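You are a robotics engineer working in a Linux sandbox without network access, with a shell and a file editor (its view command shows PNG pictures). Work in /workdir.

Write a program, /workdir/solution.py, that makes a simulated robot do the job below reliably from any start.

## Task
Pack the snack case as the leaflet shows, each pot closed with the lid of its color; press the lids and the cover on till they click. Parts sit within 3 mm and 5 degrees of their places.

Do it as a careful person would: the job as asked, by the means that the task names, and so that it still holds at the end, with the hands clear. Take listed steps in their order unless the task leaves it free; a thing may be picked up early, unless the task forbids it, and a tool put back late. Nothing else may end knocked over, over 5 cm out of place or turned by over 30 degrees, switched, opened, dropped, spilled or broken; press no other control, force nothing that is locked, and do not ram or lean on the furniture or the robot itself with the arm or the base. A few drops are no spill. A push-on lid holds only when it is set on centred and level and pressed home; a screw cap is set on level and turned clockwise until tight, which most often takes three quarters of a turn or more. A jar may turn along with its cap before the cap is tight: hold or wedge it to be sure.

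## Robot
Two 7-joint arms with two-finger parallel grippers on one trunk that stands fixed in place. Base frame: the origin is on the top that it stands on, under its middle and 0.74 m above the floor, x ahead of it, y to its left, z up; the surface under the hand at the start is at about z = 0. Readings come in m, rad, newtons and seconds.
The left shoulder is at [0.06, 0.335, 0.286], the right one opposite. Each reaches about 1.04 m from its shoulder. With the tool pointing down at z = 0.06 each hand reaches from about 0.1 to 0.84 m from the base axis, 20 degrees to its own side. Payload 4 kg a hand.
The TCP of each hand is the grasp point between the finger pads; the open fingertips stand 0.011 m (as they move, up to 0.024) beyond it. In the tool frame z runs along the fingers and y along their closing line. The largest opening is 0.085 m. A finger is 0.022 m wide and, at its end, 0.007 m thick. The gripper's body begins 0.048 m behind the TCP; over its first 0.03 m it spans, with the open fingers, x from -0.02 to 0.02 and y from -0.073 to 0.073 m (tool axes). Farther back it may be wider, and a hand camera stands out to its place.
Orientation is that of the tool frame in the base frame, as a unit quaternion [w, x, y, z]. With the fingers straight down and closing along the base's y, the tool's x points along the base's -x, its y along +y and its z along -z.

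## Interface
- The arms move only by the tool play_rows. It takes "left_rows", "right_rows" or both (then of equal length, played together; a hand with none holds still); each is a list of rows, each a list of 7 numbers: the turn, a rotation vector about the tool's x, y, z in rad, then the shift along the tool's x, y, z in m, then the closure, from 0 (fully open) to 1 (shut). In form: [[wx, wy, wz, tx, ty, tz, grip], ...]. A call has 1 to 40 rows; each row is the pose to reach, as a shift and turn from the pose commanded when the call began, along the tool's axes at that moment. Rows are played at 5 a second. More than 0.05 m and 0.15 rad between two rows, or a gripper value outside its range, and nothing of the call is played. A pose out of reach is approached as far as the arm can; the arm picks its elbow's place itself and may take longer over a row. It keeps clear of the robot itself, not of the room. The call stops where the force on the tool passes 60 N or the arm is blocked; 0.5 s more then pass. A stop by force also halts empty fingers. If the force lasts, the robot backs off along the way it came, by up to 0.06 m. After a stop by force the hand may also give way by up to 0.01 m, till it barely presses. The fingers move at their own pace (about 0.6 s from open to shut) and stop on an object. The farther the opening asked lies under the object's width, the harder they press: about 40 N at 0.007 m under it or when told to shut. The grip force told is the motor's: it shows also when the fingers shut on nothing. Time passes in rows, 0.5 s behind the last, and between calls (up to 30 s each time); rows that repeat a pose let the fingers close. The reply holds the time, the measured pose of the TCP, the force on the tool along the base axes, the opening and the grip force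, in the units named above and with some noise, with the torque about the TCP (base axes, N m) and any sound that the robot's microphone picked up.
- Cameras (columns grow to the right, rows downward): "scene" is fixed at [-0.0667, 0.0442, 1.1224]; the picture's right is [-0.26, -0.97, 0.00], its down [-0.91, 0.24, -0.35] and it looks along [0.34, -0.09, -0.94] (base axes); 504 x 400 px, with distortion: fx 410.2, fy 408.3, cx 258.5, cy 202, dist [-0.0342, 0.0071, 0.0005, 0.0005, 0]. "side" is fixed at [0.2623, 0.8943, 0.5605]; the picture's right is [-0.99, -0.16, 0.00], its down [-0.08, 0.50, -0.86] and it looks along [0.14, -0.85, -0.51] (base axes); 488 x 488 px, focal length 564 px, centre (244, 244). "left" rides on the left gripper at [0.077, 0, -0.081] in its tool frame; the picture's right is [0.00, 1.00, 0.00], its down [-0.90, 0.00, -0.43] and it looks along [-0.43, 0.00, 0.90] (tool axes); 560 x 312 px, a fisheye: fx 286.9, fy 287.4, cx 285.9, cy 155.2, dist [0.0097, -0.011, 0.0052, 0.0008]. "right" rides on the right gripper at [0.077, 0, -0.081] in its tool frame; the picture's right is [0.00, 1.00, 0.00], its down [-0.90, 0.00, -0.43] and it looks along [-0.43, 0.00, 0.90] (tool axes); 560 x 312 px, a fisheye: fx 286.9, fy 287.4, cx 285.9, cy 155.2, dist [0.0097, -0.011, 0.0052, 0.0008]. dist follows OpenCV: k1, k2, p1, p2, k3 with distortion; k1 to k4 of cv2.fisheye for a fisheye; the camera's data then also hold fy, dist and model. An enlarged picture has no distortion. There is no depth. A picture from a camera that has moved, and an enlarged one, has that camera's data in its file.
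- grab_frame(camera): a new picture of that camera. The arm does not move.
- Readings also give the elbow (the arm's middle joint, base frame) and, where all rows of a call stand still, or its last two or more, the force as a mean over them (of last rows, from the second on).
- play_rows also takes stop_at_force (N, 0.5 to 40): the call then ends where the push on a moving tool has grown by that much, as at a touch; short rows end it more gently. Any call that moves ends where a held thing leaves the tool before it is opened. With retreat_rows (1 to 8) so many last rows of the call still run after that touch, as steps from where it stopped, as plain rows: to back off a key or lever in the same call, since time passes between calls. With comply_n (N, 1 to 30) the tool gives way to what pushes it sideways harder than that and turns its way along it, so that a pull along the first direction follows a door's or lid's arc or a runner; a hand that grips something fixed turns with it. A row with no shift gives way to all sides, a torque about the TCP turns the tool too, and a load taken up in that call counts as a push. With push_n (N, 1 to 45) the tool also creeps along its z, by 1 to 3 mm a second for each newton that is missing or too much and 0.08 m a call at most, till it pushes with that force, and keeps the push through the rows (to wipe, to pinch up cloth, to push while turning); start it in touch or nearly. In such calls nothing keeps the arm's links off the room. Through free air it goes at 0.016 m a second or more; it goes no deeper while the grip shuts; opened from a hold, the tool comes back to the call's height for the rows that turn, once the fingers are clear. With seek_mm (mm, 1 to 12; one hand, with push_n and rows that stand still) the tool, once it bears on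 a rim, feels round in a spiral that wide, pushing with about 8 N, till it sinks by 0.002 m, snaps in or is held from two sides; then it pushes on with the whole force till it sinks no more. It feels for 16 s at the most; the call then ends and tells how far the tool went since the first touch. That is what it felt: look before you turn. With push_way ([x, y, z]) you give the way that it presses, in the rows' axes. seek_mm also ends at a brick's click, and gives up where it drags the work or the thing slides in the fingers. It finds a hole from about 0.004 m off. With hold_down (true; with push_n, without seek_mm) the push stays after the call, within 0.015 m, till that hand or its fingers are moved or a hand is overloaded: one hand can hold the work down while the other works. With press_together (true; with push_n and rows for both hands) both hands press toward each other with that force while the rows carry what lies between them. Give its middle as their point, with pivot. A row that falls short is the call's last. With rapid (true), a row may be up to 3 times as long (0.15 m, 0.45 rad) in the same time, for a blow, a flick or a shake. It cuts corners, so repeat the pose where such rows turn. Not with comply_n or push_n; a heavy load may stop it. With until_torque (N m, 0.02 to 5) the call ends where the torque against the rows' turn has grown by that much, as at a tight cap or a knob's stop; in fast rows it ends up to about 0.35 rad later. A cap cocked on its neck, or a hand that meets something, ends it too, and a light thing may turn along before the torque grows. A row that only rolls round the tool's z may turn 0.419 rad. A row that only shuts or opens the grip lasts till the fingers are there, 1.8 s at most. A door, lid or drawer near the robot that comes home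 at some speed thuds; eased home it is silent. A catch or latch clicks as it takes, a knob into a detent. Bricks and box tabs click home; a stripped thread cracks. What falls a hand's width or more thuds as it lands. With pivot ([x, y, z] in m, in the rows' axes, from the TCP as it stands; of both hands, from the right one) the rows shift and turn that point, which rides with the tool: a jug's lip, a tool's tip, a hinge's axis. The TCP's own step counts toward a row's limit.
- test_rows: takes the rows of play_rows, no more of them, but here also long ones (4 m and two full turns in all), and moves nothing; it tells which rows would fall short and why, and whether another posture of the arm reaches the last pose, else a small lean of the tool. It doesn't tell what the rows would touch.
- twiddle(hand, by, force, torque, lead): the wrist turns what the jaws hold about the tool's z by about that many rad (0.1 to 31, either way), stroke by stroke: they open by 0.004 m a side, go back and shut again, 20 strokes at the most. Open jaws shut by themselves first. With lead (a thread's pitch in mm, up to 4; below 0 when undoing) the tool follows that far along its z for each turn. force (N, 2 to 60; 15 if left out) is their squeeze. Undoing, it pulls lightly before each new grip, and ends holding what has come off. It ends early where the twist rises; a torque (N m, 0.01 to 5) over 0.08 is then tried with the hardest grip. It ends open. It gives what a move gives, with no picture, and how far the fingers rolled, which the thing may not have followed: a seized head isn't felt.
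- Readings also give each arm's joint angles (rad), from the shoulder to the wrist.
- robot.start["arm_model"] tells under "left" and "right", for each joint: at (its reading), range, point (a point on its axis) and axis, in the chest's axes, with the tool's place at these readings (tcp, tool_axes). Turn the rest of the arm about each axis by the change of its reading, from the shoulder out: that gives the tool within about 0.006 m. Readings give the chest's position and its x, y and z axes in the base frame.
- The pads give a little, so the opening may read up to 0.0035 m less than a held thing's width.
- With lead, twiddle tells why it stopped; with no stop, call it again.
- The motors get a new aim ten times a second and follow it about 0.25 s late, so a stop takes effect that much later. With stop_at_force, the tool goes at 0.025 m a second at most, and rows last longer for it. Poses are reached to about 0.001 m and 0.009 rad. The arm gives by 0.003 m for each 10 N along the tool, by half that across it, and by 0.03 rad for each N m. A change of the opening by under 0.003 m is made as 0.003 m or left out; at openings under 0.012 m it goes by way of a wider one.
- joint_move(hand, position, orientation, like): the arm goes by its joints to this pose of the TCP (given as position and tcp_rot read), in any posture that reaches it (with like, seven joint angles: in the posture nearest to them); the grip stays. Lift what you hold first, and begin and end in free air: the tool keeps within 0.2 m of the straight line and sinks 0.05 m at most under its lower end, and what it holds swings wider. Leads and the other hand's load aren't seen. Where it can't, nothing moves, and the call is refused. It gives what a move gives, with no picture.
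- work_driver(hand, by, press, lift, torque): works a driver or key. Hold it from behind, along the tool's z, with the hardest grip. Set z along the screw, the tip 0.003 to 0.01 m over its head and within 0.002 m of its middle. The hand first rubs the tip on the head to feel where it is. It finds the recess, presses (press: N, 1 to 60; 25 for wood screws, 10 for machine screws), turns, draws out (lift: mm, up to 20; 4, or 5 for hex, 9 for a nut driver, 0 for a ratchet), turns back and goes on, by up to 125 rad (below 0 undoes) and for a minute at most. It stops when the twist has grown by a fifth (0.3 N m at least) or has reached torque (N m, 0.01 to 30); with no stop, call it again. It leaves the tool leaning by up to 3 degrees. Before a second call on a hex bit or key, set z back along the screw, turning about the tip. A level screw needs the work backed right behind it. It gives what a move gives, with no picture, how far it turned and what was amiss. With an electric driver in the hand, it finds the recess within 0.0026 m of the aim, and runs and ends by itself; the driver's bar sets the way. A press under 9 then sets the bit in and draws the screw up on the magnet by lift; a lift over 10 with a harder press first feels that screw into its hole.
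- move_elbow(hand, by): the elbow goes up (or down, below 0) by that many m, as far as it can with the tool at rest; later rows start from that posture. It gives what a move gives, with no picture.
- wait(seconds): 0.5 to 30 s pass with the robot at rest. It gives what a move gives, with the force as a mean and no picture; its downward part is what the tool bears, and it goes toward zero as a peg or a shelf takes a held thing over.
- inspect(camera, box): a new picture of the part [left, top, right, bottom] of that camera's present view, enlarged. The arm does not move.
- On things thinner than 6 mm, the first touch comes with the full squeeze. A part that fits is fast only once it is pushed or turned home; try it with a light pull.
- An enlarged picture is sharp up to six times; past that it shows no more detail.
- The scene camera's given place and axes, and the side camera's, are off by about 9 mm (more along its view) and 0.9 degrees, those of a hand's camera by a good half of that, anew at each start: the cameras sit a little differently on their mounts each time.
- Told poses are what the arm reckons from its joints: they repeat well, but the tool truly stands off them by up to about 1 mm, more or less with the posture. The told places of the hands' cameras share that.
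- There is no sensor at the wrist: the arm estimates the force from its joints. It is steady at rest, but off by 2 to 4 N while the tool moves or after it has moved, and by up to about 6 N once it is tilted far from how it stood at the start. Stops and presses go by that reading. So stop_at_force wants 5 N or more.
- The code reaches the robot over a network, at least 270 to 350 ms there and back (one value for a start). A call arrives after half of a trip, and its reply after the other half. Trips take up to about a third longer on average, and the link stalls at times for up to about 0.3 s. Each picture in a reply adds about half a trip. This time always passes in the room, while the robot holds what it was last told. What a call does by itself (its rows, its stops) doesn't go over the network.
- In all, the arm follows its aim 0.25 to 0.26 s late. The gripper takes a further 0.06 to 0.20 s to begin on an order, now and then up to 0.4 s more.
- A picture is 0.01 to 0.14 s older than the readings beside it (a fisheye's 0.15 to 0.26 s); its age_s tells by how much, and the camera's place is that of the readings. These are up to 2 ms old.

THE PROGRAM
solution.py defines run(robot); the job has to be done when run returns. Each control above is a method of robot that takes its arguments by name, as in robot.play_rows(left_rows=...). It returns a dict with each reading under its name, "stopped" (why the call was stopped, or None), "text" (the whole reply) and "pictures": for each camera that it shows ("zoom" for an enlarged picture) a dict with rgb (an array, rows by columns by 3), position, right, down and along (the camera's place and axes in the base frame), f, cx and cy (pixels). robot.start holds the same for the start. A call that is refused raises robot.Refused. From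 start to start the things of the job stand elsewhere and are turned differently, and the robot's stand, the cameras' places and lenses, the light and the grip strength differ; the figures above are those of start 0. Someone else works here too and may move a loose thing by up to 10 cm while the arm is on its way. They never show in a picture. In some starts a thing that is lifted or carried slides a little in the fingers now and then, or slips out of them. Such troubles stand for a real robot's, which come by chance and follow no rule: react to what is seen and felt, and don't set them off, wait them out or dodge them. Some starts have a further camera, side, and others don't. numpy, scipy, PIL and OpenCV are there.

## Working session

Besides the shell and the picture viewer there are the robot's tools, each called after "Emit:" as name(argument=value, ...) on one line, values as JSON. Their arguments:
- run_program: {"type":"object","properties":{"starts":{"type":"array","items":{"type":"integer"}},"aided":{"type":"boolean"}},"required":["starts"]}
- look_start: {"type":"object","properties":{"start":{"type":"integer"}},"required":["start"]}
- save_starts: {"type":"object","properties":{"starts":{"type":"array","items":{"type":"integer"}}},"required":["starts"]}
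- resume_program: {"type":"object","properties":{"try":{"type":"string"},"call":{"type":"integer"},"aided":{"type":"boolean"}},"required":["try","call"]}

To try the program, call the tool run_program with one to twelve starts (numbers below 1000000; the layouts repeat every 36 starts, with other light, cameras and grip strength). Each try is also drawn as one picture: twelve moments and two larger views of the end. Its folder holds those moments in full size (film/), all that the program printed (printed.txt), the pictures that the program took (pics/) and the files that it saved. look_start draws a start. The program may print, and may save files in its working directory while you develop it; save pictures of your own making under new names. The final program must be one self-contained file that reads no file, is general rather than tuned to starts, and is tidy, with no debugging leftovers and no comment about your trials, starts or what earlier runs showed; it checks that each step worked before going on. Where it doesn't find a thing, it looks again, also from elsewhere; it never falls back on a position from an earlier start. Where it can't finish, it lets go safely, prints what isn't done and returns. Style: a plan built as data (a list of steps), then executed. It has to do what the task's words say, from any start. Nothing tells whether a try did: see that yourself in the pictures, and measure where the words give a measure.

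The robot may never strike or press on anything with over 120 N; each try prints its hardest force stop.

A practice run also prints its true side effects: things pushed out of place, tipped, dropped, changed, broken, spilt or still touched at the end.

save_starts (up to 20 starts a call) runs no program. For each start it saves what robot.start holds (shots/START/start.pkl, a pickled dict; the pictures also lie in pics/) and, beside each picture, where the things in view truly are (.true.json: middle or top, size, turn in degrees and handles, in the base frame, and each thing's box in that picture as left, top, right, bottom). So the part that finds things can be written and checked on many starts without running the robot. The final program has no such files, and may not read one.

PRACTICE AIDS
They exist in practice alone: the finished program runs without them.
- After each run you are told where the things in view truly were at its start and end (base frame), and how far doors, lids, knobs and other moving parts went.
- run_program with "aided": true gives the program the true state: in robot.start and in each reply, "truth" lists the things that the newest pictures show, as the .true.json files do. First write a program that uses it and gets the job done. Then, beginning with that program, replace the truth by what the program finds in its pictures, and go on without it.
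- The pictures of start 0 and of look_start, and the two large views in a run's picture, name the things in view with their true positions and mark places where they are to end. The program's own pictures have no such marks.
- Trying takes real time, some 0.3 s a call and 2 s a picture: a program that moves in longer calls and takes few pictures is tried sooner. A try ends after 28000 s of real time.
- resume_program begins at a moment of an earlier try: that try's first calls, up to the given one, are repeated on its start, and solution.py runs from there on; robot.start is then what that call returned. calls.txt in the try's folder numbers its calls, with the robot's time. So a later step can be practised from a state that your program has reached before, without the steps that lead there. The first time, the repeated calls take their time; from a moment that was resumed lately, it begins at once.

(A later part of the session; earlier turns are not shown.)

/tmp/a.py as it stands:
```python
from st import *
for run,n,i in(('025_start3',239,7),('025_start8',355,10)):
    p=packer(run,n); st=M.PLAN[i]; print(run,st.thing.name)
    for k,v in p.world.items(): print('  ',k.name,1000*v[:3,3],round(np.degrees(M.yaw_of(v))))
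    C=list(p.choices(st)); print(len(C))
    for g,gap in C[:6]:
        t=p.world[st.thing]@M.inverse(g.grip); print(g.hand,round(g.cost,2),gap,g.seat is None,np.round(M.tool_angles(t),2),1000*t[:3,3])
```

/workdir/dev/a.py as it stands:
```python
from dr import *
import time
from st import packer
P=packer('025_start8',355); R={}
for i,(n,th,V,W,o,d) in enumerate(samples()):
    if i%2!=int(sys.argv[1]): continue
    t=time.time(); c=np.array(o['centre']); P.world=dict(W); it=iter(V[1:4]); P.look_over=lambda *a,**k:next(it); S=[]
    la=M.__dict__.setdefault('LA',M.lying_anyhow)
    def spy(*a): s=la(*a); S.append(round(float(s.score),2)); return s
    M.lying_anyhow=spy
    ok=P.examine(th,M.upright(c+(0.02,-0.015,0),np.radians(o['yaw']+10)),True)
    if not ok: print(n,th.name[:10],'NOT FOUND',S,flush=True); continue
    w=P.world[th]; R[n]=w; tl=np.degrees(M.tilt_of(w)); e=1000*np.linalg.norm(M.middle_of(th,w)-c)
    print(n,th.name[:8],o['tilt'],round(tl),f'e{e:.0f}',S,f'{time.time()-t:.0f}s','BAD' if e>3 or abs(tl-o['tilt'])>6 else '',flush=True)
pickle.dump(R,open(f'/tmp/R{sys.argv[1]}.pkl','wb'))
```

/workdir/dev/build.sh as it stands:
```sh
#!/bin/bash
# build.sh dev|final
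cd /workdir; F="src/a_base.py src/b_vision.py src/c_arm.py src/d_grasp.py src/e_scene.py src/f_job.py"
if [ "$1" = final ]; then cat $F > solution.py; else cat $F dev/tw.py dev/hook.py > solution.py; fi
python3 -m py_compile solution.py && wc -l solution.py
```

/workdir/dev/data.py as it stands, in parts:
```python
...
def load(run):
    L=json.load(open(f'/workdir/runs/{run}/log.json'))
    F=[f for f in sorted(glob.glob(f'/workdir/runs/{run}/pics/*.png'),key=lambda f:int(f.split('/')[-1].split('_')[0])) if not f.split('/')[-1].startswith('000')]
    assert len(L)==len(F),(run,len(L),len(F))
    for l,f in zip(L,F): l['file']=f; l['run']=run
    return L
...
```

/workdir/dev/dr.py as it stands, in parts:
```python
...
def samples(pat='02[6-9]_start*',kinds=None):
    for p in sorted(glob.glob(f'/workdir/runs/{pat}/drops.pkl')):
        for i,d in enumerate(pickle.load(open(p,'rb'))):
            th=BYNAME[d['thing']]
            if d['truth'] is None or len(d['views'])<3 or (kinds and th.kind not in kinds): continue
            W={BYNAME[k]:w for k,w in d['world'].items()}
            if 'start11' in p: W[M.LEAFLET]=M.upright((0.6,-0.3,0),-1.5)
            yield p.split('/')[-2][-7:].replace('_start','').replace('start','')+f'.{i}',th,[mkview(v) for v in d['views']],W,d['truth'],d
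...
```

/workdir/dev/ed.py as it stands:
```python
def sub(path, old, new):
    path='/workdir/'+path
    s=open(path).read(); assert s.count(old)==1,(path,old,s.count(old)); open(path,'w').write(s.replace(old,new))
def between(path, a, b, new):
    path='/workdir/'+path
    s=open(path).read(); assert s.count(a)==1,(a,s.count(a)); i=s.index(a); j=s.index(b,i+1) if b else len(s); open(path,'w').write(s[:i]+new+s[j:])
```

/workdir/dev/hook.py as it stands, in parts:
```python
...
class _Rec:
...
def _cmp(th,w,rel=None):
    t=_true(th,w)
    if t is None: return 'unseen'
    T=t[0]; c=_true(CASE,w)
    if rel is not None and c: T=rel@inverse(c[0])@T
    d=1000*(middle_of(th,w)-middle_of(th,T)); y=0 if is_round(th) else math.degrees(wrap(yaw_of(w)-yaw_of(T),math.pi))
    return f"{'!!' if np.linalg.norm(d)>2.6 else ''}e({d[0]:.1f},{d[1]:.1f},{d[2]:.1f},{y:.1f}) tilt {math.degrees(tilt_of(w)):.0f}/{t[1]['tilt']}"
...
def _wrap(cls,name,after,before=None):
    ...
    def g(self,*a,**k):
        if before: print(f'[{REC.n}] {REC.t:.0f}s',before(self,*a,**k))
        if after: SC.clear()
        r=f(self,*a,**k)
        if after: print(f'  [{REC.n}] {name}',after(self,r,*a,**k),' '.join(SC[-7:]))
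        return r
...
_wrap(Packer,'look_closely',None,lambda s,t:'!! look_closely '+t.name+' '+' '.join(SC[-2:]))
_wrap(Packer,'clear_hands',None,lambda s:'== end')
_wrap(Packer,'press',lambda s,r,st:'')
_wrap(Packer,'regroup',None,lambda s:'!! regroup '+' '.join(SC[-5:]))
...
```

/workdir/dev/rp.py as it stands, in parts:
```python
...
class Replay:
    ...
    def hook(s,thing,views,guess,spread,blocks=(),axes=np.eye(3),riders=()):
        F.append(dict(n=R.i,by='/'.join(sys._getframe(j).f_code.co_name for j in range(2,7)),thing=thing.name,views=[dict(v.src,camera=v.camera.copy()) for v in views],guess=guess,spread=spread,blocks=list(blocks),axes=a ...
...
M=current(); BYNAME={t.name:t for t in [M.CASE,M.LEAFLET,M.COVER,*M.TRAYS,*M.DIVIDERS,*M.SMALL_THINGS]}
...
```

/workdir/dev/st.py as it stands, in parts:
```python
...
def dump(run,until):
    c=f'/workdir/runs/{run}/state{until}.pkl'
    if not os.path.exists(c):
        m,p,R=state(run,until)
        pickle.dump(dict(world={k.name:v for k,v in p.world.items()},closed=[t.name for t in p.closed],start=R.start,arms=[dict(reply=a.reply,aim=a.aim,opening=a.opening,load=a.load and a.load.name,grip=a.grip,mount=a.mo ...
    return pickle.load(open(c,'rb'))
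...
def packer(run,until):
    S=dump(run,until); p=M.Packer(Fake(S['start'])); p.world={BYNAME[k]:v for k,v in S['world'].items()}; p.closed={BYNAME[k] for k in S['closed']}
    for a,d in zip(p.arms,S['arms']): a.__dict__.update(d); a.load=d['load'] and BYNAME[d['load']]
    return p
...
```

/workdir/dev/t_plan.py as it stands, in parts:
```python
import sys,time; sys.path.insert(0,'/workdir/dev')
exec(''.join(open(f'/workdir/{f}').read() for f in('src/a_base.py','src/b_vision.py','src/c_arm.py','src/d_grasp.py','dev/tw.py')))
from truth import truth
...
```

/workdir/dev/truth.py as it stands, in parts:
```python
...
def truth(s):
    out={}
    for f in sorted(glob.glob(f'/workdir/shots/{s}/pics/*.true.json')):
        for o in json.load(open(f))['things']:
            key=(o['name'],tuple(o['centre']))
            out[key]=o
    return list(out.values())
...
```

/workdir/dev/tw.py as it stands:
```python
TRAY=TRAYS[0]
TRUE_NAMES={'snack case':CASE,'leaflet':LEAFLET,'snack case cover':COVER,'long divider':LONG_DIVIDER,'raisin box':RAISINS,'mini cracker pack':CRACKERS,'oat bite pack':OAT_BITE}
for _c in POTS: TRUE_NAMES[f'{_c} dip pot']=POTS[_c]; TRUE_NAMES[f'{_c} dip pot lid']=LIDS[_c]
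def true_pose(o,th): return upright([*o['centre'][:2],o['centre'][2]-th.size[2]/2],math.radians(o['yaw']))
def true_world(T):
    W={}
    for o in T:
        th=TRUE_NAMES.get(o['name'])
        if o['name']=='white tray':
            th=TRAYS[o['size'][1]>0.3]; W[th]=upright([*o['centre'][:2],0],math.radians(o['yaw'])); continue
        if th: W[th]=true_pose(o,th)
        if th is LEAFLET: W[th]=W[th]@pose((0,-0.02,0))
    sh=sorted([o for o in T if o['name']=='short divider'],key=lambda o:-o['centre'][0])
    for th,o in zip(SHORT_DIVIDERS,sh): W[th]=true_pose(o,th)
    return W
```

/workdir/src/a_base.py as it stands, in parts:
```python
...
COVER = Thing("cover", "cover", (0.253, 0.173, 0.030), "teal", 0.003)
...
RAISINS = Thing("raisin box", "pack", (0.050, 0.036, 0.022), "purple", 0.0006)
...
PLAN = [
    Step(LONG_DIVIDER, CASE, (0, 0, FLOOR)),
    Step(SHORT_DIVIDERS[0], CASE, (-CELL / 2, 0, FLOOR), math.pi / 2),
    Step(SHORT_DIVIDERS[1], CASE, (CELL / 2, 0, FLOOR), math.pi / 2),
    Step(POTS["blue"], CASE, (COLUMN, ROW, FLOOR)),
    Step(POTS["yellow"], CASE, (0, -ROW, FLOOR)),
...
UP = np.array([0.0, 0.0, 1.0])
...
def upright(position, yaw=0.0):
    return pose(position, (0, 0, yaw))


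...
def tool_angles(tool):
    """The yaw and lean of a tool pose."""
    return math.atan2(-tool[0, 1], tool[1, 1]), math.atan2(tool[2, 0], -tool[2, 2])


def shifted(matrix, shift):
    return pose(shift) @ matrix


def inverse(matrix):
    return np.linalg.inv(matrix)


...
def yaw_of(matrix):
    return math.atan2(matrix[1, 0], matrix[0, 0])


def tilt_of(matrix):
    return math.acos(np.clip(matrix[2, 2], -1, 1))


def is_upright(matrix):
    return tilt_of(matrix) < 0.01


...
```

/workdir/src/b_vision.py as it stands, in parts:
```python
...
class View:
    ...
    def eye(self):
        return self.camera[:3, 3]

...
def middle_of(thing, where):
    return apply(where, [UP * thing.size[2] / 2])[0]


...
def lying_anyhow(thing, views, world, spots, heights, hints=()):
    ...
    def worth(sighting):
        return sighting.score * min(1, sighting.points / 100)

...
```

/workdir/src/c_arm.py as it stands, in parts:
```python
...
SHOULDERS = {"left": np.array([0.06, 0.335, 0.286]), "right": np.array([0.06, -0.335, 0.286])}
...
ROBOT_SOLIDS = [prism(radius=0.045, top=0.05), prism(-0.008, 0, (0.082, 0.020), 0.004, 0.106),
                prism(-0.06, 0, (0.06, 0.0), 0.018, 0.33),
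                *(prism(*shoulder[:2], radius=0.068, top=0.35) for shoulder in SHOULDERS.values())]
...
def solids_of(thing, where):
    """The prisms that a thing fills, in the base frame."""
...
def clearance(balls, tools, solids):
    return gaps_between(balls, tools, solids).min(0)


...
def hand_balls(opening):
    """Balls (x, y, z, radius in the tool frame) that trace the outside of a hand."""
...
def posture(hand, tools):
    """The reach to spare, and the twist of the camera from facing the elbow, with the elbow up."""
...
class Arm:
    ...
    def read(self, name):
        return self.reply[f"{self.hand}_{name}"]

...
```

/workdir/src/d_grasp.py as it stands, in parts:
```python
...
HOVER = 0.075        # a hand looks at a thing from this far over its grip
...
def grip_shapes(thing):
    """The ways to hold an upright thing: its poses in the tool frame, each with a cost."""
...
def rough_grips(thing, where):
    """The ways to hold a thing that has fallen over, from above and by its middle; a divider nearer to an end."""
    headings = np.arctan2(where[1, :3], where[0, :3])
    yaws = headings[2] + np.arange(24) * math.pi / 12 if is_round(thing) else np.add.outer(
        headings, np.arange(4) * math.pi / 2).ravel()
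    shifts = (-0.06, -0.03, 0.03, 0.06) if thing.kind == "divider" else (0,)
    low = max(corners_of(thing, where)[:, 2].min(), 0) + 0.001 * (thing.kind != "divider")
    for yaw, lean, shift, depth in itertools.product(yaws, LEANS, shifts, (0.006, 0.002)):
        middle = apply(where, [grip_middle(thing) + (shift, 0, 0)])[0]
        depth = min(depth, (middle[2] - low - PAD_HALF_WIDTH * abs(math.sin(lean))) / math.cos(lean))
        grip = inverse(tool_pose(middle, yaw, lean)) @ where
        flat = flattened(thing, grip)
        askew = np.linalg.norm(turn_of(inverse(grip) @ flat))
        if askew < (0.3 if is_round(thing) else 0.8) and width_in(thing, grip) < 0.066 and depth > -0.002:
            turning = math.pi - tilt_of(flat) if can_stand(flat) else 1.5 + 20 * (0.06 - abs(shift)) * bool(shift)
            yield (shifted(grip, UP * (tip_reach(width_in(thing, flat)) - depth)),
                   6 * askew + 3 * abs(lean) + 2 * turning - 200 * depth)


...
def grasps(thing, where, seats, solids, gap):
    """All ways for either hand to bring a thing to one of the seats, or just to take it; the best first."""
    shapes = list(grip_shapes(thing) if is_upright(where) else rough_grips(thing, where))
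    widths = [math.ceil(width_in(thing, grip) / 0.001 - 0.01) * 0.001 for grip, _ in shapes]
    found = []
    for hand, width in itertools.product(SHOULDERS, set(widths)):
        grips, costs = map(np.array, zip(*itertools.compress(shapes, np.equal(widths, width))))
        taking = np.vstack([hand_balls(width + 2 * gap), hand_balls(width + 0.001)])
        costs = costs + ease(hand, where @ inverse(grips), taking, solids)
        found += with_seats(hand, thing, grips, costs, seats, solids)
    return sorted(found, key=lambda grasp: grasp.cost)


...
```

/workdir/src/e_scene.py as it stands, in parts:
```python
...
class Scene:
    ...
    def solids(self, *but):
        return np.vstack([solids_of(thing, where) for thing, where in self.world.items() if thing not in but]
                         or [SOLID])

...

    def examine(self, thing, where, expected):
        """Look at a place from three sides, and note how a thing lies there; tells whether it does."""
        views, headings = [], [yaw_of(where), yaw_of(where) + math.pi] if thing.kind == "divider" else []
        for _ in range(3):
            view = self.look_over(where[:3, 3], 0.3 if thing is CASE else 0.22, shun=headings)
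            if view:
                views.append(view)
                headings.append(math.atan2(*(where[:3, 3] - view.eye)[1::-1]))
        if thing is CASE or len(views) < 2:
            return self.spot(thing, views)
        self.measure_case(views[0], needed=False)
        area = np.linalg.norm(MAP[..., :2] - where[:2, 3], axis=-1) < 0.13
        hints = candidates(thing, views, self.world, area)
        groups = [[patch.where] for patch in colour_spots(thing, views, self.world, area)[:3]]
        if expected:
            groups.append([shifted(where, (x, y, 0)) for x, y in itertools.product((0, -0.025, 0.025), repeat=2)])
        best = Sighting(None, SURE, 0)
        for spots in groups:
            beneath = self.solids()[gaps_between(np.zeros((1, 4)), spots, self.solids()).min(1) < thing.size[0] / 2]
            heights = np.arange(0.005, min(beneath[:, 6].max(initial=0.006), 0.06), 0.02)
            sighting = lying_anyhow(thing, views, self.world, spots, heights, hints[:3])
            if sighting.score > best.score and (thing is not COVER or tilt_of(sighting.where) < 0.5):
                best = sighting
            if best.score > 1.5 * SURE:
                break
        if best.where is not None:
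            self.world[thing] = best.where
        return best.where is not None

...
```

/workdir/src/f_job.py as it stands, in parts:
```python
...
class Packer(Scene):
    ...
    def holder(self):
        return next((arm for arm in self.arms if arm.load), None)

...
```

View /workdir/dev/view/m.png

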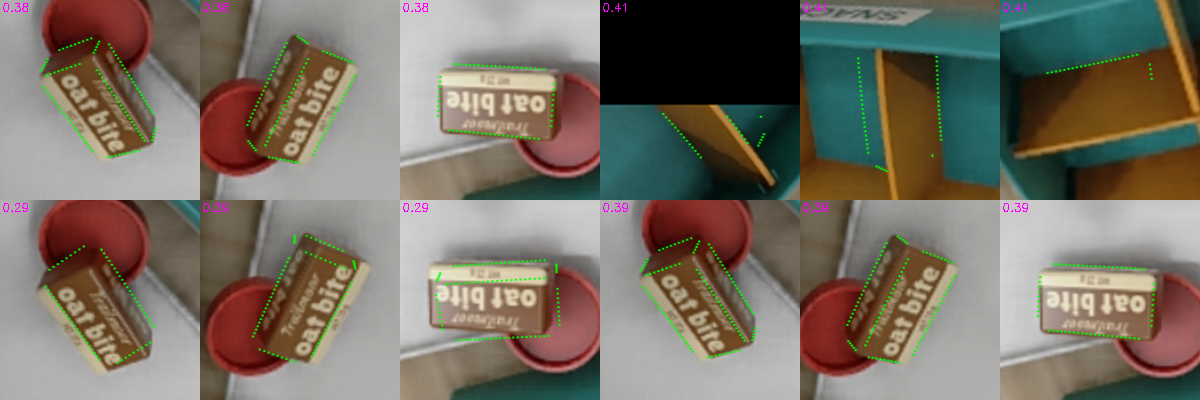

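```bash
cd /workdir/dev; cat > e.py <<'EOF'
from ed import *
sub('src/e_scene.py','''            if sighting.score > best.score and (thing is not COVER or tilt_of(sighting.where) < 0.5):
''','''            if sighting.score > best.score and self.has_room(thing, sighting.where):
''')
sub('src/e_scene.py','''    def examine(self, thing, where, expected):''','''    def has_room(self, thing, where):
        """Whether a thing can lie at a pose without being sunk in the table or in something else."""
        core = np.array([[*middle_of(thing, where), min(thing.size) / 2 - 0.004]])
        if thing is COVER and tilt_of(where) > 0.5:
            return False
        return core[0, 2] > core[0, 3] and clearance(core, [np.eye(4)], self.solids(thing))[0] > 0

    def examine(self, thing, where, expected):''')
EOF
python3 e.py; cat > e.py <<'EOF'
from dr import *
from st import packer
P=packer('025_start8',355); R={**pickle.load(open('/tmp/R0.pkl','rb')),**pickle.load(open('/tmp/R1.pkl','rb'))} if 0 else None
for n,th,V,W,o,d in samples():
    c=np.array(o['centre']); P.world=dict(W)
    core=np.array([[*c, min(th.size) / 2 - 0.004]]); g=M.clearance(core,[np.eye(4)],P.solids(th))[0]
    if g<0.002 or c[2]<core[0,3]: print(n,th.name,o['tilt'],round(1000*g,1))
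    if n!='0.5': continue
    it=iter(V[1:4]); P.look_over=lambda *a,**k:next(it); S=[]
    la=M.lying_anyhow
    def spy(*a): s=la(*a); S.append(s); print(round(s.score,2),s.points,1000*M.middle_of(th,s.where),P.has_room(th,s.where)); return s
    M.lying_anyhow=spy
    P.examine(th,M.upright(c+(0.02,-0.015,0),np.radians(o['yaw']+10)),True)
EOF
OMP_NUM_THREADS=1 python3 e.py
```

```text
0.38 264 [317.5  90.6  24. ] True
0.41 105 [314.2 -63.9  17.9] True
0.29 237 [320.4  85.5  22.3] True
0.39 264 [317.5  90.6  24. ] True
```

```bash
cd /workdir/dev; cat > e.py <<'EOF'
from ed import *
sub('src/b_vision.py','min(1, sighting.points / 100)','min(1, sighting.points / 160)')
sub('dev/hook.py',"_wrap(Packer,'clear_hands'","""_wrap(Scene,'examine',lambda s,r,th,*a,**k:(SC.clear(),f"!! {th.name} {r} "+(f"{np.round(s.world[th][:3,3],3)} "+_cmp(th,s.world[th]) if r else ''))[1])
_wrap(Scene,'search',None,lambda s,t,*a:'!! search '+t.name)
_wrap(Packer,'nudge',None,lambda s,t:'!! nudge')
_wrap(Packer,'hand_over',lambda s,r,g,st:f"holder {s.holder() and s.holder().hand}",lambda s,g,st:f'!! hand_over {g.hand} tilt {tilt_of(g.grip):.2f}')
_wrap(Packer,'pass_load',lambda s,r,g,t,grip:f"{r} widths {g.width} {t.width}")
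_wrap(Packer,'clear_hands'""")
sub('dev/hook.py',"_wrap(Packer,'press',lambda s,r,st:'')","_wrap(Packer,'press',lambda s,r,st:'')")
sub('dev/a.py',"S.append(round(float(s.score),2))","S.append(f'{s.score:.2f}/{s.points}')")
sub('dev/a.py',"flush=True)\npickle.dump(R,open(f'/tmp/R{sys.argv[1]}.pkl','wb'))","flush=True)\n    pickle.dump(R,open(f'/tmp/R{sys.argv[1]}.pkl','wb'))")
EOF
python3 e.py; ./build.sh dev; export OMP_NUM_THREADS=1; cat t_plan.py; (nohup sh -c "python3 a.py 0 > /tmp/a0.txt 2>&1; python3 a.py 1 > /tmp/a1.txt 2>&1" >/dev/null 2>&1 &) ; timeout 400 python3 t_plan.py 6 31 33 3 8 17 32 2>&1 | cut -c1-200
```

```text
2083 solution.py
import sys,time; sys.path.insert(0,'/workdir/dev')
exec(''.join(open(f'/workdir/{f}').read() for f in('src/a_base.py','src/b_vision.py','src/c_arm.py','src/d_grasp.py','dev/tw.py')))
from truth import truth
for s in map(int,sys.argv[1:]):
    W=true_world(truth(s)); out=[]; t=time.time()
    if LEAFLET not in W: W[LEAFLET]=upright([0.615,W[CASE][1,3],0],-np.pi/2)
    for st in PLAN:
        th=st.thing; seat=W[st.support]@upright(st.seat,st.turn)
        sol=np.vstack([solids_of(k,v) for k,v in W.items() if k is not th and (k is not st.support or k is CASE)])
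        for seats,gap in itertools.product([equal_seats(th,seat),[]][:1+(th in SMALL_THINGS)],STYLES[th.kind].gaps):
            G=[g for g in grasps(th,W[th],seats,sol,gap) if not(th in SMALL_THINGS and seats and g.cost>AWKWARD)]
            if G: break
        if G and not (G[0].seat is None or G[0].cost>2.5 or gap!=STYLES[th.kind].gaps[0]): W[th]=seat; continue
        out.append(th.name[:12]+(f" {G[0].cost:.1f} g{1000*gap:.0f} {'ASIDE' if G[0].seat is None else ''}" if G else ''))
        if G:
            g=G[0]; tool=W[th]@inverse(g.grip); out.append(f"{g.hand[0]}{tool_angles(tool)[1]:+.1f}/{1000*(inverse(g.grip)[2,3]-tip_reach(grip_width(th))):2.0f}"+(f"@{1000*abs(inverse(g.grip)[0,3]):2.0f}" if th.kind=='divider' else ''))
        else: out.append('  NONE   ')
        W[th]=seat
    print(f'{s:2d}',' '.join(o.replace('+0.0','    ').replace('-0.0','    ') for o in out),f'{time.time()-t:.0f}s')
 6 red lid 4.7 g4  l-0.4/ 4 cracker pack 4.8 g4  r-0.3/18 raisin box 2.8 g4  l-0.1/14 12s
31  17s
33  19s
 3 yellow lid 4.2 g4  r+0.1/ 9 cracker pack 4.5 g4  r+0.1/17 17s
 8 cracker pack 4.0 g4  r+0.3/18 12s
17 blue pot 3.0 g4  r-0.3/14 yellow lid 5.4 g4  l-0.4/ 4 red lid 2.6 g4  l-0.2/ 3 10s
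32 blue lid 3.3 g4  r-0.2/ 3 cracker pack 2.7 g4  l    /13 raisin box   NONE    19s
```

```bash
cd /workdir/dev; cat > e.py <<'EOF'
import sys,time; sys.path.insert(0,'/workdir/dev')
exec(''.join(open(f'/workdir/{f}').read() for f in('src/a_base.py','src/b_vision.py','src/c_arm.py','src/d_grasp.py','dev/tw.py')))
from truth import truth
np.set_printoptions(suppress=True,precision=3,linewidth=200)
W=true_world(truth(32))
for k,w in W.items(): print(k.name,w[:3,3],round(math.degrees(yaw_of(w))))
for st in PLAN[:11]: W[st.thing]=W[st.support]@upright(st.seat,st.turn)
th=RAISINS; sol=np.vstack([solids_of(k,v) for k,v in W.items() if k is not th])
grips,costs=map(np.array,zip(*grip_shapes(th))); tools=W[th]@inverse(grips); B=np.vstack([hand_balls(0.04),hand_balls(0.037)])
for h in SHOULDERS:
    sp,tw=posture(h,tools); sp2=posture(h,shifted(tools,UP*HOVER))[0]
    g=clearance(B,tools,sol); bg=clearance(B,tools,ROBOT_SOLIDS)
    sc=np.min([np.minimum(sp,sp2)-0.003,g-0.0005,bg-0.003,(math.pi-np.abs(tw-math.pi)-0.2)/10],axis=0)
    for i in np.argsort(-sc)[:5]: print(h,np.array(tool_angles(tools[i])),np.array([sp[i],sp2[i],g[i],bg[i],tw[i]]))
EOF
OMP_NUM_THREADS=1 python3 e.py; ls ../runs | grep start32
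```

```text
snack case [ 0.328 -0.096  0.   ] -91
long divider [ 0.305 -0.403  0.009] -95
red pot [0.345 0.205 0.005] -90
yellow pot [0.345 0.12  0.005] -90
blue pot [0.096 0.033 0.   ] -167
raisin box [0.504 0.062 0.   ] -97
cracker pack [0.356 0.406 0.   ] -33
oat bite pack [0.271 0.118 0.005] 136
red lid [0.567 0.182 0.001] -44
yellow lid [0.418 0.105 0.005] -136
blue lid [0.079 0.225 0.001] -78
cover [ 0.413 -0.412  0.005] -95
snack tray [0.345 0.205 0.   ] -90
leaflet [ 0.615 -0.09   0.001] -90
first short divider [ 0.265 -0.4    0.009] -95
second short divider [ 0.225 -0.396  0.009] -95
left [-1.693  0.262] [ 0.163  0.152 -0.002  1.     5.442]
left [ 1.449 -0.262] [ 0.163  0.152 -0.002  1.     2.3  ]
left [ 1.449 -0.611] [ 0.106  0.101 -0.002  1.     2.475]
left [-1.693  0.611] [ 0.106  0.101 -0.002  1.     5.616]
left [-1.693  0.698] [ 0.091  0.088 -0.002  1.     5.634]
right [-1.693  0.262] [ 0.091  0.131 -0.002  1.     4.228]
right [ 1.449 -0.262] [ 0.091  0.131 -0.002  1.     1.086]
right [ 1.449 -0.611] [ 0.067  0.084 -0.002  1.     2.15 ]
right [-1.693  0.611] [ 0.067  0.084 -0.002  1.     5.292]
right [-1.693  0.698] [ 0.072  0.091 -0.002  1.     5.533]
025_start32
```

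```bash
cd /workdir/dev; cat > e.py <<'EOF'
from ed import *
sub('src/d_grasp.py','''    shapes = list(grip_shapes(thing) if is_upright(where) else rough_grips(thing, where))
''','''    shapes = [*(grip_shapes(thing) if is_upright(where) else ()), *(() if seats else rough_grips(thing, where))]
''')
sub('src/d_grasp.py','''"""The ways to hold a thing that has fallen over, from above and by its middle; a divider nearer to an end."""''','''"""The ways to hold a thing however it lies, from above and by its middle; a divider nearer to an end."""''')
EOF
python3 e.py; OMP_NUM_THREADS=1 python3 t_plan.py 32; ./build.sh dev; cat /tmp/a0.txt | cut -c1-110
```

```text
32 blue lid 3.3 g4  r-0.2/ 3 cracker pack 2.7 g4  l    /13 raisin box -1.0 g4 ASIDE r    / 3 20s
2083 solution.py
0.0 blue pot 0 0 e0 ['0.36/294', '0.36/294', '0.36/293'] 67s 
0.2 red pot 180 177 e1 ['0.59/169'] 4s 
0.4 red lid 153 151 e1 ['0.39/297', '0.39/298'] 36s 
```

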